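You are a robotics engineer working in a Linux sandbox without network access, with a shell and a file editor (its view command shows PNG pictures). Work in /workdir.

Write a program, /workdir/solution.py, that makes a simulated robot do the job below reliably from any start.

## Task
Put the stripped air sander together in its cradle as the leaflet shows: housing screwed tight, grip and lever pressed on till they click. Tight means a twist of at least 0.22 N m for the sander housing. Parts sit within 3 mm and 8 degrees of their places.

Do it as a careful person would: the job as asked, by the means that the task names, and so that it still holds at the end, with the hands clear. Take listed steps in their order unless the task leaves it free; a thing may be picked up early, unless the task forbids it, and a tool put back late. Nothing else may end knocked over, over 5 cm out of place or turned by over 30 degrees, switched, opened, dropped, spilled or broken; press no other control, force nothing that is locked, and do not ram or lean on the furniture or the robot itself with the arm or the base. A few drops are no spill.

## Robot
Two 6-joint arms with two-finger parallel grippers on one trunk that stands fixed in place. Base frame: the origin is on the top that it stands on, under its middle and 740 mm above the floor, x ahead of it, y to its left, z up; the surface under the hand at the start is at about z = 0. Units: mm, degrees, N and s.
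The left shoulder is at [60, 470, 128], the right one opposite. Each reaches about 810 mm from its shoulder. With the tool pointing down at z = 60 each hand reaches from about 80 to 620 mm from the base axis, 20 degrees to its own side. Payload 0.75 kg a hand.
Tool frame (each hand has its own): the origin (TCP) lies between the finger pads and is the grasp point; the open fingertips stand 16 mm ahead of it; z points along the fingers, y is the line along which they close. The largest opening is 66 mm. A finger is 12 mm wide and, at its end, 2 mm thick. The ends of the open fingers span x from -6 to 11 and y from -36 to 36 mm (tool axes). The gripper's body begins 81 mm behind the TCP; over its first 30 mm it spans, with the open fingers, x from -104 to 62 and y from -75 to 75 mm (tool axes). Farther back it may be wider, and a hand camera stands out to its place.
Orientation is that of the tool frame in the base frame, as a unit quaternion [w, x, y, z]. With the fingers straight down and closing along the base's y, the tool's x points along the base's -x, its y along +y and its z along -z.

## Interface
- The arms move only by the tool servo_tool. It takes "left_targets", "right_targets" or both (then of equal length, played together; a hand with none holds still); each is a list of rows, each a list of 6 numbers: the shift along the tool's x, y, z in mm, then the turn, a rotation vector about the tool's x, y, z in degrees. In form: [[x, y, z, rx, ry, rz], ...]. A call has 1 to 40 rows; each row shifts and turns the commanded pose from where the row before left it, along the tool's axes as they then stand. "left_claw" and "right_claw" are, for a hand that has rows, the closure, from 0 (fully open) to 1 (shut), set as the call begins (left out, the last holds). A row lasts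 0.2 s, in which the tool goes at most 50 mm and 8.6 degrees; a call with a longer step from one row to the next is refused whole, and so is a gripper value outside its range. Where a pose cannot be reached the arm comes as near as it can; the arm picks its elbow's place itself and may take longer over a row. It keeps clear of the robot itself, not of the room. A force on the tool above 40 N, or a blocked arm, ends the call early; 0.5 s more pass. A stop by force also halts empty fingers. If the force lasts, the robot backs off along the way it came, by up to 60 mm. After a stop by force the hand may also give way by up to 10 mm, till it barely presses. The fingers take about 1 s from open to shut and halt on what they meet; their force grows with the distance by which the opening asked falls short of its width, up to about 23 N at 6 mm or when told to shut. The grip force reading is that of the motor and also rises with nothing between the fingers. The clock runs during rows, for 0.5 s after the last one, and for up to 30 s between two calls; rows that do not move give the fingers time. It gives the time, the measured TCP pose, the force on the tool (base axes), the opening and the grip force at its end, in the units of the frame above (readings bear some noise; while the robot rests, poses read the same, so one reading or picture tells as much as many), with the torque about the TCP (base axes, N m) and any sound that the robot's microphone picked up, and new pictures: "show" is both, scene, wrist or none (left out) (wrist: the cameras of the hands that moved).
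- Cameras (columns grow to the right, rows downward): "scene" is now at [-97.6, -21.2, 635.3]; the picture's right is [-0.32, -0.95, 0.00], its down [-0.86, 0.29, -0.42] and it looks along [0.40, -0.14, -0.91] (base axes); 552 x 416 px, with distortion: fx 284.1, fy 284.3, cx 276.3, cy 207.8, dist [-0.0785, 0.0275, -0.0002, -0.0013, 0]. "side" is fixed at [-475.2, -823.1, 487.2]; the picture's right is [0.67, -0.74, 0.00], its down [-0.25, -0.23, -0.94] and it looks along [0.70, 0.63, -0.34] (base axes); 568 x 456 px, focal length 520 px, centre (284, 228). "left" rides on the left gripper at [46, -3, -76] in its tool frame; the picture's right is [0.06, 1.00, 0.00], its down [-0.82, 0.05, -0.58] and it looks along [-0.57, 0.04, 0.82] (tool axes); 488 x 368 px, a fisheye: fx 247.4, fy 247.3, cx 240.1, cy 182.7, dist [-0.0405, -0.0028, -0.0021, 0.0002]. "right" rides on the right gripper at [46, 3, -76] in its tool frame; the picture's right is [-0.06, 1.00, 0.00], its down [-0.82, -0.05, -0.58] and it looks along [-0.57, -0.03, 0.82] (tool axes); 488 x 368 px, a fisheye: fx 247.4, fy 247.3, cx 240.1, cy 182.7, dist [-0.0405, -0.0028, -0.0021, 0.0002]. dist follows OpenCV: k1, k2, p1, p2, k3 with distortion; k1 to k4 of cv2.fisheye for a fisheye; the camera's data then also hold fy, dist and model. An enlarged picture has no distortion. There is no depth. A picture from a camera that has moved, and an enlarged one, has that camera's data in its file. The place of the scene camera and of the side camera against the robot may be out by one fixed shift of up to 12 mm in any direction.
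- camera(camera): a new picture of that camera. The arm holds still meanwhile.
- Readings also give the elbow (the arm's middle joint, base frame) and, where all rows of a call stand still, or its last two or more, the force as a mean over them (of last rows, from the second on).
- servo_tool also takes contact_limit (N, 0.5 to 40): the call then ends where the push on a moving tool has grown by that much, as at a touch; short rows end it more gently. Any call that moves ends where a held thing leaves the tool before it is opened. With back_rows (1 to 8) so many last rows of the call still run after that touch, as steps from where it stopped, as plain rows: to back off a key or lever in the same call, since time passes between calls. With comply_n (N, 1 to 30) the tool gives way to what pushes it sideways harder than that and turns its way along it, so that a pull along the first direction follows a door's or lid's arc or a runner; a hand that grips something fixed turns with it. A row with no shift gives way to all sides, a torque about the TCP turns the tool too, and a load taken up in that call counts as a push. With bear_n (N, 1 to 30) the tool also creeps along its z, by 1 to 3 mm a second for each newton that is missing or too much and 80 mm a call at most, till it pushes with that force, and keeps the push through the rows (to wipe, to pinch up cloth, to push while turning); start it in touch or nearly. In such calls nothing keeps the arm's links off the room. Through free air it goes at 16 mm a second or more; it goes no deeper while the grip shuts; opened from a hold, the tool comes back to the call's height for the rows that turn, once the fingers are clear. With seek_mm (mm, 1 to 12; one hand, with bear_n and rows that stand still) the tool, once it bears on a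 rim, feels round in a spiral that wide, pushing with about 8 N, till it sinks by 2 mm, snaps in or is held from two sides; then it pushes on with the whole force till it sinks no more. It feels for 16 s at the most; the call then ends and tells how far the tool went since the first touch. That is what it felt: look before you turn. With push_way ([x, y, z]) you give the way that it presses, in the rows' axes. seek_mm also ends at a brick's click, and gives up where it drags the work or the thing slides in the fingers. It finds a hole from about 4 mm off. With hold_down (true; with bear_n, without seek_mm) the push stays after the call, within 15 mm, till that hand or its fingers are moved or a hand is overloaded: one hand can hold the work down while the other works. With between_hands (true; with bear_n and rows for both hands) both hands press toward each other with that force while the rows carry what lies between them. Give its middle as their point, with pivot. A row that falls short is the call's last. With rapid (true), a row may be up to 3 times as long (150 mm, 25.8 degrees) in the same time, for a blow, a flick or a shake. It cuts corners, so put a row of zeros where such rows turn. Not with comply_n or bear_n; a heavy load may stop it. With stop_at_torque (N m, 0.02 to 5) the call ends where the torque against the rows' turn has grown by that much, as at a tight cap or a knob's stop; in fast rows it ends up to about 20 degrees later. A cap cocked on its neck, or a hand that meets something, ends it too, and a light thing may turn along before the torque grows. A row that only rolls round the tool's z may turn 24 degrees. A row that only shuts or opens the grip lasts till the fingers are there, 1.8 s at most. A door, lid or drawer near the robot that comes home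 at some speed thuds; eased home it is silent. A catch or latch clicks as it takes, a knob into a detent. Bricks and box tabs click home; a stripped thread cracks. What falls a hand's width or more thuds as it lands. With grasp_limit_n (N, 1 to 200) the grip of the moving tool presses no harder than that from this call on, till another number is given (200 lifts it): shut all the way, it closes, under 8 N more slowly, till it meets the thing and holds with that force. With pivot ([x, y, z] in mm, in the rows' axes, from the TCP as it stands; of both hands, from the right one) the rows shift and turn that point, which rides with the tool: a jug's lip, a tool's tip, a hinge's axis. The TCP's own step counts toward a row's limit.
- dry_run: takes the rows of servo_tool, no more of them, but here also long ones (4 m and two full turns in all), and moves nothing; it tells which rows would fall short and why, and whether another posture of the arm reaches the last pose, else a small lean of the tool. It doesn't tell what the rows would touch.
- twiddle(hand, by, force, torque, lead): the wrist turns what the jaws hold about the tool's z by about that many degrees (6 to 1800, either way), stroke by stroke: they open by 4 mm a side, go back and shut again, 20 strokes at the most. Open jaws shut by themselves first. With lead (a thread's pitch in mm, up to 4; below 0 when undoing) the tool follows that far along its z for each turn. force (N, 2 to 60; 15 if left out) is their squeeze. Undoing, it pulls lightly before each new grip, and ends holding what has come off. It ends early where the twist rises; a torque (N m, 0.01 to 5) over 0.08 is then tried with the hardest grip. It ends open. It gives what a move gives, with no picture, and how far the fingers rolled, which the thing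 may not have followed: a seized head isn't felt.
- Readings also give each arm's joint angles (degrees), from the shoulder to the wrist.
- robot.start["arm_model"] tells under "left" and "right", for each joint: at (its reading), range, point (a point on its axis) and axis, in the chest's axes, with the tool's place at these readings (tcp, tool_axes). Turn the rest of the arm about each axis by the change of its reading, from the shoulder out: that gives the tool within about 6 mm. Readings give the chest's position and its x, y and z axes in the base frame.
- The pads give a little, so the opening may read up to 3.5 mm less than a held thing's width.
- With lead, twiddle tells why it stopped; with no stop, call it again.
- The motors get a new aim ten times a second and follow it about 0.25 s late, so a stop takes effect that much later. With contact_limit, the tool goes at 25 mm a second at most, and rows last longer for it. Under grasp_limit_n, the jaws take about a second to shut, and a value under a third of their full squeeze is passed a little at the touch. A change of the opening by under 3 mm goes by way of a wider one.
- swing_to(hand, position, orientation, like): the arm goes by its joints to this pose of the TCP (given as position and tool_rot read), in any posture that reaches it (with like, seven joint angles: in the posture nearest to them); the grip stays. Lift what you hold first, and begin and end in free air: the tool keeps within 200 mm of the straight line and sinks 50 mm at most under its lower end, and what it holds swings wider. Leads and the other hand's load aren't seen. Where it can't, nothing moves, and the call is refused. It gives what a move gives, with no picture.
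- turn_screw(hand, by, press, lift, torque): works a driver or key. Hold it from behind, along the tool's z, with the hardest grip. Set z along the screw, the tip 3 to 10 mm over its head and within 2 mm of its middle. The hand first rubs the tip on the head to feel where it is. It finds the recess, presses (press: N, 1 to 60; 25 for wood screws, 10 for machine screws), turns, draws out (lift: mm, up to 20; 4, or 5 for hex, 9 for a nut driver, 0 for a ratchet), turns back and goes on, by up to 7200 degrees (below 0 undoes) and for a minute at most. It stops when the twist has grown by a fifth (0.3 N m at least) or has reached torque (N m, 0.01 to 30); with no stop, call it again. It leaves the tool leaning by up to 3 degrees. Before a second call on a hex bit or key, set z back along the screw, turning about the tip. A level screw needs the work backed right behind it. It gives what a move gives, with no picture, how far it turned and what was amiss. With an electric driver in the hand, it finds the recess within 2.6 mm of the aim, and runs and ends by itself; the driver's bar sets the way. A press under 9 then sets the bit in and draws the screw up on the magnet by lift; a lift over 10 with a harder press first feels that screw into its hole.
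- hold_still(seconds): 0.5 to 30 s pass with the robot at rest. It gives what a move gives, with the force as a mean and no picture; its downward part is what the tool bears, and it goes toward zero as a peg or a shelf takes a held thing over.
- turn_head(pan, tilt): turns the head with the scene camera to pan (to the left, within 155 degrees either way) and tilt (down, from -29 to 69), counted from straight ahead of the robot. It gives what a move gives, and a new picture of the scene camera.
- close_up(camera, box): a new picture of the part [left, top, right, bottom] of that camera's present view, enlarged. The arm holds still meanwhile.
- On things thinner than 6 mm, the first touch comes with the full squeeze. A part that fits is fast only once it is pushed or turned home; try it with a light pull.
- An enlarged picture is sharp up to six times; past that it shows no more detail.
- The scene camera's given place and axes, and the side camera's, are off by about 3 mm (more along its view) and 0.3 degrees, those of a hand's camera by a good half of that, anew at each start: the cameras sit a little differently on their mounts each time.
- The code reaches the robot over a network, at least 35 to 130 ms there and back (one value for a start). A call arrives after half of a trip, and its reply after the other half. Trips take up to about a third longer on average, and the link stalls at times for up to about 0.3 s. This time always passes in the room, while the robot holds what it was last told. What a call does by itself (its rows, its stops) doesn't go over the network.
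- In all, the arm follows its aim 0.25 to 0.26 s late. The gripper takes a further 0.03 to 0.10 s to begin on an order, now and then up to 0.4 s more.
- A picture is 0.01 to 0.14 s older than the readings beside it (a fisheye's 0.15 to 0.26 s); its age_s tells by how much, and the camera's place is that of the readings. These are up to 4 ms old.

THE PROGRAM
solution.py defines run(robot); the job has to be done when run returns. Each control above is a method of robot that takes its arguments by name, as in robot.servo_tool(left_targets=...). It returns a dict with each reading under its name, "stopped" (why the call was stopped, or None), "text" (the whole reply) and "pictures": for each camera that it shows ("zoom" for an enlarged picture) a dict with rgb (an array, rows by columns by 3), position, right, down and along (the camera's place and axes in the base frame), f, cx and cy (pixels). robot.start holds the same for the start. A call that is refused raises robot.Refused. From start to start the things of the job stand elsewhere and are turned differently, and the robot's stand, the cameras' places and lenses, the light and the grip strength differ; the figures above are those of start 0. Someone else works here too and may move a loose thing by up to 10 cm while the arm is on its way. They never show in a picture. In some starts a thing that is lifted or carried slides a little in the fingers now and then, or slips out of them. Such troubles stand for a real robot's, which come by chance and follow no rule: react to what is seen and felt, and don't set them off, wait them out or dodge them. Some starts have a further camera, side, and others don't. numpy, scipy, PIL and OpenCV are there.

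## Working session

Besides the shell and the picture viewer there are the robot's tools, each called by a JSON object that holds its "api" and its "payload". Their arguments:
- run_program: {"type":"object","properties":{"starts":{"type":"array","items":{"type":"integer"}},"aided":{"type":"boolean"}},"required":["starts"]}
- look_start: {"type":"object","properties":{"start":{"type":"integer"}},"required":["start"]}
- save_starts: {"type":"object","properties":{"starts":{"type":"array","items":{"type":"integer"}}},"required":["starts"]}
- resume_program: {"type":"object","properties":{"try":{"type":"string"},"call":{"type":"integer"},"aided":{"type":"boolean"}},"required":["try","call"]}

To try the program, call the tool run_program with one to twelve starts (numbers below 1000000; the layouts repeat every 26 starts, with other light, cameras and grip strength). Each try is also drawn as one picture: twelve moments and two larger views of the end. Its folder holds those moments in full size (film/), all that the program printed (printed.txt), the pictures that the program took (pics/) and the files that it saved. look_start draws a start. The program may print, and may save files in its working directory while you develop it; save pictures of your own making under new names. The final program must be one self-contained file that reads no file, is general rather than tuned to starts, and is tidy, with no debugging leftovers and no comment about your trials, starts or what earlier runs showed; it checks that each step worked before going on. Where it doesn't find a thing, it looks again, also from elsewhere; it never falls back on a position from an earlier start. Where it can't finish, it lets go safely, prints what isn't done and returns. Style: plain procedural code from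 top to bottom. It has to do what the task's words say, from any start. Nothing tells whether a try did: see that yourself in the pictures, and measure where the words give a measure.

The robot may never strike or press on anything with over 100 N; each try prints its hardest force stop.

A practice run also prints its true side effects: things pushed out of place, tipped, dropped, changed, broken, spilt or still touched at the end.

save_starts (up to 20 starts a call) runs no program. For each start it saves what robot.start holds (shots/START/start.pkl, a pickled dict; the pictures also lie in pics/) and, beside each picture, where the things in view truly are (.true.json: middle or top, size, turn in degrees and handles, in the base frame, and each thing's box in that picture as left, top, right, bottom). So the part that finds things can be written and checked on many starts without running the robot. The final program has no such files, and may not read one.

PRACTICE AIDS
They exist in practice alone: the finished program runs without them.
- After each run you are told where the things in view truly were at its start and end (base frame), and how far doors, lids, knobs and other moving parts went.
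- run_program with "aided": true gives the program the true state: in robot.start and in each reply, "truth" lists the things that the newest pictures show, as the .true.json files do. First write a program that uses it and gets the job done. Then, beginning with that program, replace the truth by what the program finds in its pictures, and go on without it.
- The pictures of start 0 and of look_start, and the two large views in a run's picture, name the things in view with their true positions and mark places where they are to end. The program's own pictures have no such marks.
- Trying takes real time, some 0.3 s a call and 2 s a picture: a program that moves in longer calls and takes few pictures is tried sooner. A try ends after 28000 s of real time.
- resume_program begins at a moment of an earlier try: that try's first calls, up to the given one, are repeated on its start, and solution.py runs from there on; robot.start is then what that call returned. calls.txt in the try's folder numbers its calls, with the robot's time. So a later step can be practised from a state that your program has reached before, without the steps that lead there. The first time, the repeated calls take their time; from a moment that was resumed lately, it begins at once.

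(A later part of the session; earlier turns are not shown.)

```bash
cd /workdir && ls && wc -l src/* && cat src/a_geom.py src/b_models.py
```

```text
ba.py
body.py
build.py
devlib.py
lib.py
mont.py
pics
plot.py
runs
sh.py
shots
solution.py
src
start0
t1.py
t10.py
t11.py
t12.py
t13.py
t14.py
t15.py
t2.py
t3.py
t4.py
t5.py
t6.py
t7.py
t8.py
t9.py
tmp
  122 src/a_geom.py
  119 src/b_models.py
  188 src/c_vision.py
  175 src/d_arm.py
   84 src/e_look.py
   48 src/f_survey.py
   20 src/t_cal.py
   15 src/t_ik.py
   38 src/x_dev.py
    9 src/x_draw.py
  818 total
"""Assemble the air sander.

Every thing has a small model of its edges.  The head camera finds the things roughly; the hand
cameras measure them, and the part in the fingers, right before each grasp and each insertion.
Lengths are in mm, angles in degrees, poses are 4 x 4 matrices in the base frame.
"""
import itertools

import cv2
import numpy as np
from scipy.optimize import least_squares
from scipy.spatial import ConvexHull
from scipy.spatial.transform import Rotation


# ---------------------------------------------------------------- poses and arm geometry

SIDE = {'left': -1, 'right': 1}
UP = np.array([0.0, 0.0, 1.0])
TIP = np.array([3.7, 0.0, 15.2])        # middle between the fingertips' ends, in the tool frame
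inv = np.linalg.inv
norm = np.linalg.norm


def turn(vector):
    return cv2.Rodrigues(np.radians(np.asarray(vector, float)))[0]


def turn_vector(R):
    return Rotation.from_matrix(R[:3, :3]).as_rotvec(degrees=True)


def ry(angle):
    return turn([0, angle, 0])


def rz(angle):
    return turn([0, 0, angle])


def frame(R=np.eye(3), p=(0, 0, 0)):
    T = np.eye(4)
    T[:3, :3], T[:3, 3] = R, p
    return T


def flat(x=0.0, y=0.0, z=0.0, yaw=0.0):
    return frame(rz(yaw), (x, y, z))


def apply(T, points):
    return np.asarray(points, float) @ T[:3, :3].T + T[:3, 3]


def moved(T, step):
    """T shifted by step[:3] and turned about its own origin by step[3:], both in base axes."""
    return frame(turn(step[3:]) @ T[:3, :3], T[:3, 3] + step[:3])


def raised(T, dz):
    return frame(T[:3, :3], T[:3, 3] + dz * UP)


def between(A, B):
    """The step that takes pose A to pose B."""
    return np.r_[B[:3, 3] - A[:3, 3], turn_vector(B[:3, :3] @ A[:3, :3].T)]


def wrap(angle, period=360.0):
    return (angle + period / 2) % period - period / 2


def yaw_of(T):
    return np.degrees(np.arctan2(T[1, 0], T[0, 0]))


def tilt_of(T):
    return np.degrees(np.arccos(np.clip(T[2, 2], -1, 1)))


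def tool_at(tip, yaw, lean=0.0):
    """Tool pose with the fingertips at tip, facing yaw, the fingers leaning forward from straight down."""
    R = rz(yaw) @ ry(180 - lean)
    return frame(R, np.asarray(tip, float) - R @ TIP)


def shoulder(hand):
    return np.array([60.0, -470.0 * SIDE[hand], 128.0])


def bearing_from(hand, point):
    d = np.asarray(point)[:2] - shoulder(hand)[:2]
    return np.degrees(np.arctan2(d[1], d[0]))


def forward(hand, q):
    s = SIDE[hand]
    R = rz(s * q[0]) @ ry(q[1])
    p = shoulder(hand) + R @ [60, 0, 300]
    R = R @ ry(q[2])
    p = p + R @ [0, 0, 300]
    R = R @ rz(s * q[3]) @ ry(q[4]) @ rz(s * q[5])
    return frame(R, p + R @ [0, 0, 199.8])


def inverse(hand, T):
    """Joint angles for a tool pose, with the elbow up; beyond reach, those of the stretched arm."""
    s, upper = SIDE[hand], np.hypot(60, 300)
    wrist = T[:3, 3] - 199.8 * T[:3, 2] - shoulder(hand)
    bend = np.arccos(np.clip((wrist @ wrist - upper ** 2 - 300 ** 2) / (600 * upper), -1, 1))
    rise = np.arctan2(norm(wrist[:2]), wrist[2]) - np.arctan2(300 * np.sin(bend), upper + 300 * np.cos(bend))
    base, lift, elbow = np.degrees([np.arctan2(wrist[1], wrist[0]), rise - np.arctan2(60, 300),
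                                    bend + np.arctan2(60, 300)])
    a, b, c = Rotation.from_matrix((rz(base) @ ry(lift + elbow)).T @ T[:3, :3]).as_euler('ZYZ', degrees=True)
    return np.array([s * base, lift, elbow, s * a, b, s * c])


def jacobian(pose_of, q):
    T = pose_of(q)
    return np.stack([between(T, pose_of(q + 0.01 * d)) / 0.01 for d in np.eye(6)], 1)


# ---------------------------------------------------------------- models of the things
# An edge is (points, tangents, colour): it runs counter-clockwise round a patch that has more of
# that colour than its surroundings (None: any contrast).  A contour is the outline of a convex
# shape, which depends on the eye.  Solids hide what lies behind them.

WOOD = (0.9, 0.0, -0.6)
YELLOW = (0.2, 0.5, -0.8)
RED = (0.6, -0.7, -0.3)
BRIGHT = (0.45, 0.45, 0.45)
DARK = (-0.45, -0.45, -0.45)
GREY = (0.9, -0.8, 0.0)


def minus(colour):
    return tuple(-c for c in colour)


def ring(r, z, x=0.0, y=0.0, n=48):
    a = np.linspace(0, 2 * np.pi, n, endpoint=False)
    return np.stack([x + r * np.cos(a), y + r * np.sin(a), np.full(n, float(z))], 1)


def corners(x0, x1, y0, y1, z):
    return np.array([[x0, y0, z], [x1, y0, z], [x1, y1, z], [x0, y1, z]], float)


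def block(x0, x1, y0, y1, z0, z1):
    return np.vstack([corners(x0, x1, y0, y1, z0), corners(x0, x1, y0, y1, z1)])


def drum(*profile, x=0.0, n=72):
    return np.vstack([ring(r, z, x, n=n) for r, z in profile])


def circle(r, z, colour, x=0.0, y=0.0):
    points = ring(r, z, x, y, int(np.clip(4 * r, 16, 110)))
    along = np.roll(points, -1, 0) - np.roll(points, 1, 0)
    return points, along / norm(along, axis=1)[:, None], colour


def polyline(points, colour, pitch, closed=True):
    points = np.array(points, float)
    if closed:
        points = np.vstack([points, points[:1]])
    steps = np.diff(points, axis=0)
    ends = np.r_[0, np.cumsum(norm(steps, axis=1))]
    count = max(2, round(ends[-1] / pitch))
    at = (np.arange(count) + 0.5) * ends[-1] / count
    k = np.searchsorted(ends, at) - 1
    along = steps[k] / norm(steps[k], axis=1)[:, None]
    return points[k] + along * (at - ends[k])[:, None], along, colour


def model(edges=(), contours=(), solids=(), **facts):
    return dict(edges=list(edges), contours=list(contours), **facts,
                solids=[np.unique(ConvexHull(s).equations.round(5), axis=0) for s in solids])


def board(length, width, top, more=(), solids=()):
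    a, b = length / 2, width / 2
    return model([polyline(corners(-a, a, -b, b, top), WOOD, 4), *more], solids=solids)


def plate_edges(middle):
    return [circle(24.75, 9, YELLOW), middle, circle(2.9, 9, DARK, 20.5)]


def slot_edges():
    slot = [[15.3, 2.3, 22], [6.85, 2.3, 22], [6.85, -2.3, 22], [15.3, -2.3, 22]]
    return [polyline(apply(flat(yaw=a), slot), DARK, 1.2, False) for a in SLOTS]


def finger_outline(gap, side):
    """Corners of one finger: along its far inner edge, its end and its near outer edge."""
    far, near = TIP + [-5, gap / 2 - 0.15, 0], TIP + [5, gap / 2 - 0.15, 0]
    outer = near + [0, 1.55, 0]
    return np.array([far + [-10.6, 2.95, -30], far, near, outer, outer + [5.6, 14.7, -30]]) * [1, side, 1]


def hand_model(gap):
    edges, solids = [], []
    for side in (1, -1):
        edges.append(polyline(finger_outline(gap, side)[::side], None, 1.0, False))
        wedge = np.vstack([corners(-1.3, 8.7, -0.15, 1.4, 15.2), corners(-26, 22, 6.5, 36, -55)])
        solids.append((wedge + [0, gap / 2, 0]) * [1, side, 1])
    return model(edges, solids=solids)


SLOTS = (36, 108, 180, 252, 324)
PLATE = drum((25, 0.3), (25, 8.7))
MODELS = {
    'tray': board(240, 160, 11.4),
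    'holder': board(160, 40, 16.5),
    'rest': board(130, 120, 11.4),
    'cradle': board(190, 160, 11.4, solids=[block(-90, -70, -27.6, 27.6, 0, 32)]),
    'foot': model(
        [circle(61.55, 10.1, YELLOW), polyline(corners(-88, -46, -11, 11, 31), minus(WOOD), 3)],
        solids=[drum((52, 12), (52, 24), (38, 36), (26, 47)), block(-88, -46, -11, 11, 16, 31)]),
    'bearing': model(
        [circle(11.75, 8, RED), circle(7.85, 8, minus(RED)), circle(5.5, 8, DARK)],
        solids=[drum((14, 0), (14, 8))], height=8, width=28),
    'lower plate': model(
        plate_edges(circle(6.2, 9, DARK)), [(PLATE, YELLOW)], [PLATE], height=9, width=50),
    'upper plate': model(
        plate_edges(circle(14.9, 9, None)), [(PLATE, YELLOW)], [PLATE], height=9, width=50),
    'cylinder': model(
        [circle(24.8, 22, DARK), circle(19.5, 22, DARK, -2.5), circle(2.9, 22, DARK, 20.5)],
        [(drum((25, 0.3), (25, 21.7)), DARK)], [drum((25, 0), (25, 22))], height=22, width=50),
    'rotor': model(
        [circle(15.8, 22, minus(WOOD)), circle(5.85, 22, DARK), *slot_edges()],
        solids=[drum((16, 0), (16, 22))], height=22, width=32),
}


def body(kind, T, slack=(0, 0, 0, 0, 0, 0)):
    """A thing at pose T; slack is how far a fit may expect it to be off (mm and degrees, base axes)."""
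    return {'kind': kind, 'model': MODELS[kind], 'T': T, 'slack': np.array(slack, float)}
```

```bash
cd /workdir && cat src/c_vision.py src/d_arm.py
```

```text
# ---------------------------------------------------------------- measuring in pictures
# A shot is a set of views (a picture and close-ups of it) that share one camera pose T.

def camera_pose(view):
    u, _, v = np.linalg.svd(np.stack([view['right'], view['down'], view['along']], 1))
    return frame(u @ v, view['position'])


def project(view, T, points):
    x, y, z = np.moveaxis((points - T[:3, 3]) @ T[:3, :3], -1, 0)
    z = np.maximum(z, 1e-3)
    u, v = x / z, y / z
    r2 = u * u + v * v + 1e-12
    if view.get('model') == 'fisheye':
        angle = np.arctan(np.sqrt(r2))
        scale = angle * np.polyval([*view['dist'][::-1], 1], angle ** 2) / np.sqrt(r2)
        u, v = u * scale, v * scale
    elif view.get('model'):
        k1, k2, p1, p2, k3 = view['dist']
        scale = np.polyval([k3, k2, k1, 1], np.minimum(r2, 2.0))
        u, v = u * scale + 2 * p1 * u * v + p2 * (r2 + 2 * u * u), v * scale + p1 * (r2 + 2 * v * v) + 2 * p2 * u * v
    return np.stack([view['cx'] + view['f'] * u, view['cy'] + view.get('fy', view['f']) * v], -1) - 0.5


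def in_picture(view, pixels, margin=3):
    height, width = view['rgb'].shape[:2]
    inside = ((pixels > margin) & (pixels < [width - 1 - margin, height - 1 - margin])).all(-1)
    if view.get('model') == 'fisheye':
        inside &= norm(pixels - [view['cx'], view['cy']], axis=-1) < 0.93 * view['f'] - margin
    return inside


def sample(view, pixels, blur):
    blur = round(2 * blur) / 2
    if ('blurred', blur) not in view:
        view['blurred', blur] = cv2.GaussianBlur(view['rgb'].astype(np.float32), (0, 0), blur)
    return cv2.remap(view['blurred', blur], pixels.astype(np.float32), None, cv2.INTER_CUBIC,
                     borderMode=cv2.BORDER_REPLICATE)


def contour(shape, eye, colour):
    rays = shape - eye
    ahead = rays.mean(0) / norm(rays.mean(0))
    right = np.cross(ahead, [0.31, 0.95, 0.01])
    seen = np.stack([rays @ right, rays @ np.cross(right, ahead)], 1) / (rays @ ahead)[:, None]
    loop = shape[ConvexHull(seen).vertices]
    return polyline(loop, colour, max(0.8, np.ptp(shape, axis=0).max() / 30))


def hidden(points, eye, thing, margin):
    """Which points the thing's solids, grown by margin, hide from the eye."""
    back = inv(thing['T'])
    points, eye = apply(back, points), apply(back, eye)
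    result = np.zeros(len(points), bool)
    for planes in thing['model']['solids']:
        out_at_eye = planes[:, :3] @ eye + planes[:, 3] - margin
        rate = (points - eye) @ planes[:, :3].T
        cross = -out_at_eye / np.where(abs(rate) < 1e-9, 1e-9, rate)
        result |= np.where(rate < 0, cross, 0).max(1) < np.where(rate >= 0, cross, 1).min(1).clip(max=1)
    return result


def visible_edges(thing, eye, others):
    """Points, tangents, colours and edge numbers of what the eye can see of a thing, in the base frame."""
    local_eye = apply(inv(thing['T']), eye)
    edges = thing['model']['edges'] + [contour(s, local_eye, c) for s, c in thing['model']['contours']]
    points = apply(thing['T'], np.vstack([e[0] for e in edges]))
    tangents = np.vstack([e[1] for e in edges]) @ thing['T'][:3, :3].T
    numbers = np.repeat(np.arange(len(edges)), [len(e[0]) for e in edges])
    colours = np.array([e[2] or (0, 0, 0) for e in edges], float)[numbers]
    seen = ~hidden(points, eye, thing, -0.6)
    for other in others:
        if other is not thing:
            touching = norm(other['T'][:2, 3] - thing['T'][:2, 3]) < 3 and other['kind'] != 'hand'
            seen &= ~hidden(points, eye, other, -0.3 if touching else 1.0)
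    return points[seen], tangents[seen], colours[seen], numbers[seen]


def find_edges(view, T, points, tangents, colours, reach):
    """Look across each model edge, about reach mm each way, for the edge in the picture.

    Gives the distance to it (mm), how that changes as the point moves, the picture's scale there
    (pixels per mm), whether the point is in the picture, and whether an edge was found.
    """
    at = project(view, T, points)
    slope = np.stack([(project(view, T, points + 0.01 * d) - at) / 0.01 for d in np.eye(3)], 2)
    along = np.einsum('nij,nj->ni', slope, tangents)
    along /= norm(along, axis=1)[:, None] + 1e-9
    across = np.stack([-along[:, 1], along[:, 0]], 1)
    rate = np.einsum('ni,nij->nj', across, slope)
    scale = norm(rate, axis=1) + 1e-9
    inside = in_picture(view, at)
    if not inside.any():
        return np.zeros(len(at)), rate, scale, inside, inside
    span = float(np.clip(reach * np.median(scale[inside]), 2.0, 40))
    offsets = np.arange(-np.ceil(span) - 1.5, np.ceil(span) + 1.6, 0.5)
    line = at[:, None] + offsets[None, :, None] * across[:, None]
    profile = sum(sample(view, line + k * along[:, None], max(1.0, span / 10)) for k in (-1.5, 0, 1.5)) / 3
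    change, offsets = profile[:, :-2] - profile[:, 2:], offsets[1:-1]
    strength = np.where(colours.any(1)[:, None], np.einsum('nsc,nc->ns', change, colours), 0.8 * norm(change, axis=2))
    a, b, c = strength[:, :-2], strength[:, 1:-1], strength[:, 2:]
    peaks = (b >= a) & (b > c) & (b > 2.5 / max(1.0, span / 10))
    merit = peaks * np.sqrt(np.maximum(b, 0)) * np.exp(-0.5 * (offsets[1:-1] / (0.8 * span)) ** 2)
    best = (np.arange(len(at)), merit.argmax(1))
    offset = offsets[1:-1][best[1]] + 0.25 * (a[best] - c[best]) / np.minimum(a[best] - 2 * b[best] + c[best], -1e-6)
    return offset / scale, rate / scale[:, None], scale, inside, inside & peaks[best]


def fit(shot, things, reaches, screens=()):
    """Move the camera and the things, each within its slack, till the models lie on the picture.

    Screens only hide things.  Sets each thing's 'match': the share of its visible edges found in place.
    """
    movers = [shot, *things]
    priors = [m['T'] for m in movers]
    slack = np.concatenate([m['slack'] for m in movers])
    for reach in reaches:
        eye = shot['T'][:3, 3]
        rows, misses, noises = [], [], []
        for k, thing in enumerate(things, 1):
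            points, tangents, colours, _ = visible_edges(thing, eye, [*things, *screens])
            thing['match'], thing['seen'] = 0.0, 0
            if len(points) < 3:
                continue
            found = [find_edges(view, shot['T'], points, tangents, colours, reach) for view in shot['views']]
            sharpest = np.argmax([f[2] * f[3] for f in found], 0), np.arange(len(points))
            miss, rate, scale, inside, good = (np.stack(column)[sharpest] for column in zip(*found))
            noise = 0.06 + 0.35 / scale
            J = np.zeros((len(points), len(slack)))
            J[:, :6] = -np.c_[rate, np.radians(np.cross(points - eye, rate))]
            J[:, 6 * k:6 * k + 6] = np.c_[rate, np.radians(np.cross(points - thing['T'][:3, 3], rate))]
            rows.append(J[good])
            misses.append(miss[good])
            noises.append(noise[good])
            thing['seen'] = int(inside.sum())
            thing['match'] = float((good & (abs(miss) < 2.2 * noise)).sum() / max(thing['seen'], 20))
        if not rows:
            return
        J, miss, noise = np.vstack(rows) * slack, np.concatenate(misses), np.concatenate(noises)
        so_far = np.concatenate([between(p, m['T']) for p, m in zip(priors, movers)]) / np.maximum(slack, 1e-3)
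        step = np.zeros(len(slack))
        for width in np.geomspace(1.0, 0.25, 8):
            spread = np.maximum(width * reach, 1.5 * noise)
            weight = (1 + ((miss - J @ step) / spread) ** 2) ** -2 / (2 * spread) ** 2
            step = np.linalg.solve((J.T * weight) @ J + np.eye(len(slack)), (J.T * weight) @ miss - so_far * (slack > 0))
        for mover, part in zip(movers, (step * slack).reshape(-1, 6)):
            mover['T'] = moved(mover['T'], part)


def scan(view, T, kinds, middle, half, step, yaws=(0,), z=0.0):
    """Match level models against a picture over a square of the table; gives (score, pose), best first."""
    groups = {}
    for kind in kinds:
        for points, tangents, colour in MODELS[kind]['edges']:
            if colour and np.ptp(points[:, 2]) < 0.1:
                groups.setdefault((points[0, 2], colour), []).append(np.c_[points[:, :2], tangents[:, 1], -tangents[:, 0]])
    groups = {key: np.vstack(parts) for key, parts in groups.items()}
    size = int(max(norm(g[:, :2], axis=1).max() for g in groups.values()) / step) + 2
    count = int(half / step)
    axis = np.arange(-count - size, count + size + 1) * step
    x, y = np.meshgrid(middle[0] + axis, middle[1] + axis)
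    slopes = {}
    for height, colour in groups:
        pixels = project(view, T, np.dstack([x, y, np.full(x.shape, z + height)]))
        inside = in_picture(view, pixels)
        pitch = np.median(norm(np.diff(pixels, axis=1), axis=2)[inside[:, 1:]]) if inside[:, 1:].any() else 1
        level = cv2.GaussianBlur(sample(view, pixels, np.clip(0.4 * pitch, 0.5, 8)) @ np.float32(colour), (0, 0), 0.8)
        slope = -np.dstack(np.gradient(level)[::-1]) * inside[..., None]
        slopes[height, colour] = (slope / (norm(slope, axis=2, keepdims=True) + 3)).astype(np.float32)
    scores = np.zeros((len(yaws), 2 * count + 1, 2 * count + 1), np.float32)
    for score, yaw in zip(scores, yaws):
        R = rz(yaw)[:2, :2]
        for key, group in groups.items():
            kernel = np.zeros((2 * size + 1, 2 * size + 1, 2), np.float32)
            column, row = (np.round(group[:, :2] @ R.T / step).astype(int) + size).T
            np.add.at(kernel, (row, column), group[:, 2:] @ R.T)
            score += cv2.matchTemplate(slopes[key], kernel, cv2.TM_CCORR)
    best, which = scores.max(0) / sum(len(g) for g in groups.values()), scores.argmax(0)
    results = []
    for _ in range(5):
        row, column = np.unravel_index(best.argmax(), best.shape)
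        if best[row, column] > 0:
            results.append((float(best[row, column]), flat(middle[0] + (column - count) * step,
                                                           middle[1] + (row - count) * step, z, yaws[which[row, column]])))
        cv2.circle(best, (int(column), int(row)), max(2, size // 2), 0, -1)
    return results


# ---------------------------------------------------------------- moving an arm
# An arm is a dict.  'q' are its joint readings, 'aim' the joint angles it was last told to hold.
# Its joints sag and stick, so each aim leads the wanted angle by a learned amount.

STICK = np.array([0.08, 0.10, 0.10, 0.08, 0.08, 0.12])      # scatter of a joint that is moved
FINE = np.array([0.4, 0.4, 0.8, 0.6, 0.6, 0.7])
ROUGH = np.array([1.5, 1.5, 2.0, 1.0, 1.0, 1.5])


class Stuck(Exception):
    """A step cannot be done."""


def new_arm(robot, hand):
    arm = {'robot': robot, 'hand': hand, 'errors': np.zeros(14), 'fix': np.zeros(6), 'sag': np.zeros(6),
           'stick': np.zeros(6), 'lens': robot.start['pictures'][hand], 'held': None}
    note(arm, robot.start)
    arm['mount'] = inv(forward(hand, arm['q'])) @ camera_pose(arm['lens'])
    return arm


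def note(arm, reply):
    """Take over the readings of a reply; the tool's position refines the coarser joint angles."""
    hand = arm['hand']
    q = np.delete(np.array(reply[hand + '_joint angles'], float), 2)
    J = jacobian(lambda a: forward(hand, a), q)[:3]
    miss = reply[hand + '_position'] - forward(hand, q)[:3, 3]
    arm['q'] = q + J.T @ np.linalg.solve(J @ J.T + 9 * np.eye(3), miss)
    arm['gap'] = reply[hand + '_finger_gap']
    return reply


def levers(q):
    """How far the wrist is out from the shoulder and from the elbow, level."""
    fore = 300 * np.sin(np.radians(q[1] + q[2]))
    return (ry(q[1]) @ [60, 0, 300])[0] + fore, fore


def joint_errors(errors, q):
    return errors[:6] + np.r_[0, errors[6:8] * np.array(levers(q)) / 400, 0, 0, 0]


def model_pose(hand, errors, q):
    return forward(hand, q + joint_errors(errors, q)) @ frame(turn(errors[11:14]), errors[8:11])


def tool_pose(arm, q=None):
    """Where the tool truly is: the calibrated model with the correction from the last look."""
    return moved(model_pose(arm['hand'], arm['errors'], arm['q'] if q is None else q), arm['fix'])


def joints_for(arm, T):
    errors = arm['errors']
    q = inverse(arm['hand'], moved(T, -arm['fix']) @ inv(frame(turn(errors[11:14]), errors[8:11])))
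    return q - joint_errors(errors, q - errors[:6])


def lead(arm, q, way):
    """How far the aim must lie from q for joints that move up (1), down (-1) or rest free of load (0)."""
    out, fore = levers(q)
    sag = np.array([0, 0.0026 * out, 0.0016 * fore, 0, 0.1, 0]) + arm['sag']
    stick = np.array([0.3, 0.1 + 0.0013 * out, 0.42, 0.2, 0.15, 0.4]) + arm['stick']
    return way * np.maximum(stick, 0.05) - sag


def send(arm, aims, **options):
    """Play joint aims, one a row where they are close enough."""
    hand, rows = arm['hand'], []
    for aim in aims:
        whole = between(forward(hand, arm['aim']), forward(hand, aim))
        parts = int(max(norm(whole[:3]) / 42, abs(aim - arm['aim']).sum() / 8.4 if norm(whole[3:]) > 8.3 else 0)) + 1
        for q in np.linspace(arm['aim'], aim, parts + 1)[1:]:
            step = inv(arm['told']) @ forward(hand, q)
            row = np.r_[step[:3, 3].round(1), turn_vector(step).round(2)]
            arm['told'] = arm['told'] @ frame(turn(row[3:]), row[:3])
            rows.append(row.tolist())
        arm['aim'] = aim
    for first in range(0, len(rows), 40):
        reply = note(arm, arm['robot'].servo_tool(**{hand + '_targets': rows[first:first + 40]}, **options))
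        if reply['stopped']:
            print('   stopped:', reply['stopped'])
            assume_rest(arm)
            break
    return reply


def assume_rest(arm):
    arm['aim'] = arm['q'] + lead(arm, arm['q'], 0)
    arm['told'] = forward(arm['hand'], arm['aim'])


def swing(arm, T):
    """Go to a pose through free air; this also makes the arm's aim known exactly."""
    q = joints_for(arm, T)
    aim = q + lead(arm, q, 0)
    told = forward(arm['hand'], aim)
    x, y, z, w = Rotation.from_matrix(told[:3, :3]).as_quat()
    note(arm, arm['robot'].swing_to(hand=arm['hand'], position=told[:3, 3].tolist(), orientation=[w, x, y, z],
                                    like=np.insert(aim, 2, 0).tolist()))
    arm['aim'], arm['told'] = aim, told


def aims_along(arm, path):
    """Aims that take the joints along a path: each first takes up its play.  Also their last ways."""
    steps = np.diff([arm['q'], *path], axis=0)
    way, ways = np.zeros(6), []
    for step in steps:
        way = np.where(abs(step) > 0.004, np.sign(step), way)
        ways.append(way)
    return [arm['q'] + lead(arm, arm['q'], ways[0])] + [q + lead(arm, q, w) for q, w in zip(path, ways)], way


def drive(arm, path):
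    """Follow a joint path in free air, come to rest without creep, and learn from where the joints stop."""
    aims, way = aims_along(arm, path)
    end = path[-1]
    if send(arm, aims + [aims[-1], aims[-1], end + lead(arm, end, 0)])['stopped']:
        return
    miss = (arm['q'] - end).clip(-1.5, 1.5) * (way != 0)
    arm['sag'] += np.where(np.isin(range(6), (1, 2, 4)), 0.55, 0.3) * miss
    arm['stick'] = (arm['stick'] - 0.25 * way * miss).clip(-0.4, 0.6)


def path_through(arm, poses, pace):
    """Joint path along straight lines of the fingertips, at most about pace mm a row, easing in and out."""
    stops = [tool_pose(arm), *poses]
    angles = [arm['q']] + [joints_for(arm, T) for T in poses]
    tips = np.array([apply(T, TIP) for T in stops])
    lengths = np.maximum(norm(np.diff(tips, axis=0), axis=1), 4 * abs(np.diff(angles, axis=0)).max(1))
    ends = np.r_[0, np.cumsum(lengths + 1e-6)]
    count = int(1.3 * ends[-1] / pace) + 2
    t = np.arange(1, count + 1) / count
    path = []
    for at in ends[-1] * (0.4 * t + 0.6 * t * t * (3 - 2 * t)):
        k = min(np.searchsorted(ends, at), len(poses))
        share = (at - ends[k - 1]) / (ends[k] - ends[k - 1])
        R = tool_pose(arm, angles[k - 1] + share * (angles[k] - angles[k - 1]))[:3, :3]
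        path.append(joints_for(arm, frame(R, tips[k - 1] + share * (tips[k] - tips[k - 1]) - R @ TIP)))
    return path


def move(arm, *poses, pace=30):
    drive(arm, path_through(arm, poses, pace))


def best_step(J, miss, tolerance):
    """The joint step that best removes a miss, leaving joints alone whose sticking would do more harm."""
    J, miss = J / tolerance[:, None], miss / tolerance
    options = []
    for chosen in itertools.product((False, True), repeat=6):
        used = J * chosen
        step = np.linalg.solve(used.T @ used + 0.02 * np.eye(6), used.T @ miss)
        options.append((norm(miss - J @ step) ** 2 + norm(used * STICK) ** 2, step))
    return min(options, key=lambda option: option[0])[1]


def settle(arm, goal, point=frame(p=TIP), tolerance=FINE, tries=10):
    """Bring the tool to goal in small steps; what counts is the miss of point, a pose in the tool frame."""
    for _ in range(tries):
        miss = between(tool_pose(arm) @ point, goal @ point)
        if (abs(miss) < tolerance).all():
            return True
        step = best_step(jacobian(lambda q: tool_pose(arm, q) @ point, arm['q']), miss, tolerance)
        if not step.any():
            return True
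        count = int(max(norm(miss[:3]) / 4, abs(step).max() / 2)) + 2
        drive(arm, np.linspace(arm['q'], arm['q'] + step, count + 1)[1:])
    return False


def set_fingers(arm, opening):
    closure = float(np.clip(1 - opening / 66.4, 0, 1)) if opening < 66 else 0.0
    return send(arm, [arm['aim']] * int(3 + abs(opening - arm['gap']) / 16), **{arm['hand'] + '_claw': closure})
```

```bash
cd /workdir && cat src/e_look.py src/f_survey.py src/x_dev.py src/t_cal.py build.py lib.py sh.py
```

```text
# ---------------------------------------------------------------- looking and calibrating

CALIBRATED = (1.5, 1.5, 1.5, 0.3, 0.3, 0.3)
RIGID = (0, 0, 0, 0, 0, 0)


def enlarge(robot, camera, lens, T, middle, radius):
    """A close-up of a ball in the camera's view."""
    height, width = lens['rgb'].shape[:2]
    pixels = project(lens, T, middle + apply(frame(T[:3, :3]), ring(radius, 0, n=12)))
    centre = (pixels.min(0) + pixels.max(0)) / 2
    half = np.clip(np.ptp(pixels, axis=0).max() / 2, 35, height / 2 - 1)
    centre = np.clip(centre, half, np.array([width, height]) - half)
    box = np.r_[centre - half, centre + half].astype(int).tolist()
    return robot.close_up(camera=camera, box=box)['pictures']['zoom']


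def look(arm, *details):
    """A shot from the hand camera, with a close-up for each (point, radius)."""
    robot, hand = arm['robot'], arm['hand']
    T = tool_pose(arm) @ arm['mount']
    views = [robot.camera(camera=hand)['pictures'][hand]]
    views += [enlarge(robot, hand, arm['lens'], T, np.asarray(point, float), radius) for point, radius in details]
    return {'views': views, 'T': T, 'slack': np.array(CALIBRATED)}


def hand_in(arm, shot):
    return {'kind': 'hand', 'model': hand_model(arm['gap']), 'T': shot['T'] @ inv(arm['mount']), 'slack': np.zeros(6)}


def believe(arm, shot):
    """Correct the arm's model so that it agrees with the camera pose that a fit has found."""
    arm['fix'] = between(model_pose(arm['hand'], arm['errors'], arm['q']), shot['T'] @ inv(arm['mount']))


def find_fingertips(arm):
    """The camera is not quite where it is said to be: measure it against the fingers."""
    shot = dict(look(arm, (apply(tool_pose(arm), TIP), 42)), slack=np.zeros(6))
    fingers = dict(hand_in(arm, shot), slack=np.array([4, 4, 4, 0, 0, 0.0]))
    fit(shot, [fingers], (4, 3, 2, 1, 0.5, 0.4, 0.4))
    if fingers['match'] > 0.6:
        arm['mount'] = inv(fingers['T']) @ shot['T']
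    return fingers['match'] > 0.6


def viewpoint(point, yaw, lean, distance):
    """A tool pose from which the hand camera has a clear view of a point that far ahead."""
    R = rz(yaw) @ ry(180 - lean)
    return frame(R, np.asarray(point, float) - R @ [8 - 0.17 * distance, 0, distance])


def sight_board(arm, kinds, T, spread):
    """Where the camera is against a board that should lie within spread of T; None if it isn't seen."""
    shot = look(arm, (T[:3, 3], 135))
    screens = [hand_in(arm, shot)]
    for _, guess in scan(shot['views'][0], shot['T'], kinds, T[:2, 3], spread, 3, yaw_of(T) + np.arange(-9, 10, 1.5))[:2]:
        trial = dict(shot, T=T @ inv(guess) @ shot['T'], slack=np.array([25, 25, 12, 4, 4, 4.0]))
        screens = [hand_in(arm, trial)]
        things = [body(kind, T) for kind in kinds]
        fit(trial, things, (10, 8, 6, 4, 3, 2, 1.2, 0.8, 0.8), screens)
        if things[0]['match'] > 0.7:
            return inv(T) @ trial['T']
    return None


def calibrate(arm, boards, sightings):
    """Find the joints' errors and the boards' places that explain all sightings (name, q, camera on board)."""
    names = sorted({name for name, _, _ in sightings})
    expected = np.r_[1, 1.5, 1.5, 2, 2, 2, 0.5, 0.5, 0.5, 0.5, 0.8, 0.2, 0.2, 0.2, [8, 8, 1] * len(names)]

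    def placed(x):
        return {name: moved(boards[name], [dx, dy, 0, 0, 0, da]) for name, (dx, dy, da) in zip(names, x[14:].reshape(-1, 3))}

    def misses(x):
        places = placed(x)
        steps = [between(model_pose(arm['hand'], x[:14], q) @ arm['mount'] @ inv(seen), places[name])
                 for name, q, seen in sightings]
        return np.r_[(np.array(steps) / [0.5, 0.5, 0.5, 0.2, 0.2, 0.15]).ravel(), x / expected]

    result = least_squares(misses, np.zeros(len(expected)), loss='soft_l1', f_scale=2, max_nfev=30)
    arm['errors'], arm['fix'] = result.x[:14], np.zeros(6)
    return placed(result.x)


# ---------------------------------------------------------------- finding the way about

PARKED = {'left': tool_at([300, 440, 260], -8), 'right': tool_at([300, -470, 290], 0)}
BOARDS = {'cradle': (['cradle', 'foot'], 360), 'tray': (['tray'], 180), 'holder': (['holder'], 180), 'rest': (['rest'], 180)}


def find_boards(robot):
    """The boards' places from the head camera, which turns to look again for any that it misses."""
    boards = {}
    for pan, tilt in ((-10, 62), (-35, 60), (25, 60)):
        view = robot.turn_head(pan=pan, tilt=tilt)['pictures']['scene']
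        shot = {'views': [view], 'T': camera_pose(view), 'slack': np.zeros(6)}
        for name, (kinds, period) in BOARDS.items():
            if name not in boards:
                for _, guess in scan(view, shot['T'], kinds, (250, -80), 480, 4, np.arange(0, period, 4))[:1]:
                    thing = body(name, guess, (10, 10, 0, 0, 0, 5))
                    fit(shot, [thing], (8, 5, 4))
                    if thing['match'] > 0.55:
                        boards[name] = thing['T']
        if len(boards) == len(BOARDS):
            return boards
    raise Stuck('cannot see the ' + ', '.join(name for name in BOARDS if name not in boards))


def lean_to_reach(hand, point):
    """How far the fingers must lean forward for the arm to work at a point without stretching."""
    return float(np.clip((norm(point[:2] - shoulder(hand)[:2]) - 525) / 3.8, 0, 30))


def survey(arm, boards, views):
    """Calibrate an arm on views (board, turn, distance) of the boards; gives their places as this arm has them."""
    hand, sightings, places = arm['hand'], [], dict(boards)
    have_fingertips = False
    for name, roll, distance in views:
        middle = places[name][:3, 3]
        lean = lean_to_reach(hand, middle) * 1.2
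        move(arm, viewpoint(middle, bearing_from(hand, middle) + roll, lean, distance), pace=36)
        have_fingertips = have_fingertips or find_fingertips(arm)
        seen = sight_board(arm, BOARDS[name][0], places[name], 60)
        if seen is not None:
            sightings.append((name, arm['q'], seen))
            places.update(calibrate(arm, boards, sightings))
    if len(sightings) < 3 or not have_fingertips:
        raise Stuck(f'the {hand} hand camera cannot make out the boards')
    arm['sightings'] = sightings
    return places


import pickle, time, base64, zlib
from PIL import Image
np.set_printoptions(precision=2,suppress=True,linewidth=200)
DEV=dict(n=0,calls=0,log=[],t=0,tag='')
_fit=fit
def slim(shot): return dict(shot,views=[{k:v for k,v in w.items() if isinstance(k,str)} for w in shot['views']])
def bare(t): return {k:v for k,v in t.items() if k!='model'}
def fit(shot,things,reaches,screens=()):
    before=dict(shot=slim(shot),things=[bare(t) for t in things],reaches=reaches,screens=[bare(t) for t in screens],tag=DEV['tag'],gap=DEV.get('gap'),call=DEV['calls'])
    _fit(shot,things,reaches,screens)
    DEV['n']+=1; name=f"f{DEV['n']:03d}_{things[-1]['kind'].replace(' ','')}"
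    before['after']=dict(T=shot['T'],things=[bare(t) for t in things]); pickle.dump(before,open(name+'.pkl','wb'))
    print(f"   [{name} c{DEV['calls']}] cam",between(before['shot']['T'],shot['T']),*[f"{t['kind']} m{t['match']:.2f}/{t['seen']} {between(b['T'],t['T']) if t['slack'].any() else ''}" for t,b in zip(things,before['things'])])
_hand_model=hand_model
def hand_model(gap): DEV['gap']=gap; return _hand_model(gap)
_drive=drive
def drive(arm,path):
    q0=arm['q'].copy(); _drive(arm,path); DEV['log'].append((arm['hand'],DEV['tag'],q0,np.array(path),arm['q'].copy(),arm['sag'].copy(),arm['stick'].copy()))
_settle=settle
def settle(arm,goal,point=frame(p=TIP),tolerance=FINE,tries=10):
    c=DEV['calls']; m0=between(tool_pose(arm)@point,goal@point); ok=_settle(arm,goal,point,tolerance,tries)
    print(f"   settle {DEV['calls']-c} {ok}",m0,'->',between(tool_pose(arm)@point,goal@point)); return ok
class Spy:
    def __init__(s,r): s.r=r; s.start=r.start; s.Refused=r.Refused
    def __getattr__(s,name):
        def call(**kw):
            DEV['calls']+=1; r=getattr(s.r,name)(**kw); DEV['t']=r.get('time_s',DEV['t']); DEV['last']=r
            if 'truth' in r: DEV['truth']=r['truth']
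            extra=[l for l in r['text'].split('\n') if not l.startswith(('time_s','left','right','chest','head pan','taken'))]
            if extra and name not in('camera','close_up'): print(f"   <{name} c{DEV['calls']}>",*extra,sep=' | ')
            return r
        return call
_run=run
def run(robot):
    t0=time.time()
    try: _run(Spy(robot))
    finally:
        pickle.dump(DEV['log'],open('drives.pkl','wb')); print('real time',round(time.time()-t0),'calls',DEV['calls']); print('-'*1500)
def run(robot):
    left,right=new_arm(robot,'left'),new_arm(robot,'right')
    for arm in(left,right): swing(arm,PARKED[arm['hand']])
    boards=find_boards(robot)
    for arm,views in((left,[('tray',0,230),('tray',-60,170),('cradle',0,200),('cradle',20,150)]),(right,[('rest',0,190),('holder',0,170),('cradle',0,200),('cradle',100,170),('cradle',-100,170)])):
        P=survey(arm,boards,views); print(arm['hand'],arm['errors'])
        for n,q,seen in arm['sightings']: print(n,P[n][:2,3],round(yaw_of(P[n]),1),between(model_pose(arm['hand'],arm['errors'],q)@arm['mount']@inv(seen),P[n]))
        F=P['cradle']; yaw=bearing_from(arm['hand'],F[:3,3]); lean=lean_to_reach(arm['hand'],F[:3,3]); G=tool_at(F[:3,3]+112*UP,yaw,lean)
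        for k,d in enumerate(([30,0,20,0,0,10],[-30,0,20,0,0,-10],[0,30,10,5,0,0],[0,-30,10,-5,0,0])):
            DEV['tag']='rep'; move(arm,moved(G,np.array(d,float))); move(arm,G); settle(arm,G)
            shot=look(arm,(F[:3,3]+30*UP,80)); th=[body('cradle',F),body('foot',F,(.7,.7,0,0,0,0))]
            fit(shot,th,(4,3,2,1,.6,.6),[hand_in(arm,shot)])
        if arm is left:
            T=P['tray']
            for kind,(x,y,a) in (('bearing',(80,-40,0)),('lower plate',(-80,-40,30)),('upper plate',(-80,40,-40)),('cylinder',(0,40,25)),('rotor',(80,40,10))):
                B=flat(*T[:2,3],0,wrap(yaw_of(T)+90,180)-90)@flat(x,y,18,a); h=MODELS[kind]['height']; DEV['tag']='tray'
                G=tool_at(B[:3,3]+(h+12)*UP,yaw+yaw_of(B)+90,lean); move(arm,raised(tool_pose(arm),15),raised(G,30),G)
                shot=look(arm,(B[:3,3]+h/2*UP,MODELS[kind]['width']/2+10)); th=[body('tray',T),body(kind,B,(2,2,0,0,0,3))]
                fit(shot,th,(3,2,1,.6,.4,.4),[hand_in(arm,shot)])
        move(arm,raised(tool_pose(arm),50),PARKED[arm['hand']])
"""python3 build.py [job file] [final]"""
import sys,glob
args=sys.argv[1:]; final='final' in args; job=([a for a in args if a.endswith('.py')] or ['src/g_job.py'])
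s=''.join(open(f).read() for f in sorted(glob.glob('src/[a-f]_*.py'))+job)
if not final: s+='\n'+open('src/x_dev.py').read()
open('solution.py','w').write(s); compile(s,'solution.py','exec'); print(len(s.split('\n')),'lines')
"""dev: load the sources (without the job) for offline tests"""
import glob,pickle,json,time,sys
from PIL import Image
from mont import mont
for f in sorted(glob.glob('/workdir/src/[a-f]_*.py')): exec(compile(open(f).read(),f,'exec'))
exec(open('/workdir/src/x_draw.py').read())
np.set_printoptions(precision=2,suppress=True,linewidth=200)
def load(f):
    d=pickle.load(open(f,'rb'))
    def dress(t): return dict(t,model=hand_model(d['gap']) if t['kind']=='hand' else MODELS[t['kind']])
    d['things']=[dress(t) for t in d['things']]; d['screens']=[dress(t) for t in d['screens']]; d['after']['things']=[dress(t) for t in d['after']['things']]; return d
def shown(f,which=-1,refit=False,scale=1):
    d=load(f)
    if refit: fit(d['shot'],d['things'],d['reaches'],d['screens']); sh,th=d['shot'],d['things']
    else: sh,th=dict(d['shot'],T=d['after']['T']),d['after']['things']
    im=overlay(sh,th,d['screens'],which if which<len(sh['views']) else -1,scale,d['reaches'][-1]); cv2.putText(im,f[5:-4].replace('_start','/')+f" {th[-1]['match']:.2f}",(3,14),0,.5,(255,255,255),1,cv2.LINE_AA); return im
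"""python3 sh.py cols scale which files... -> tmp/a.png"""
from lib import *
a=sys.argv[1:]; refit='refit' in a; mont([shown(f,int(a[2]),refit) for f in a[3:] if f!='refit'],'tmp/a.png',int(a[0]),float(a[1]))
```

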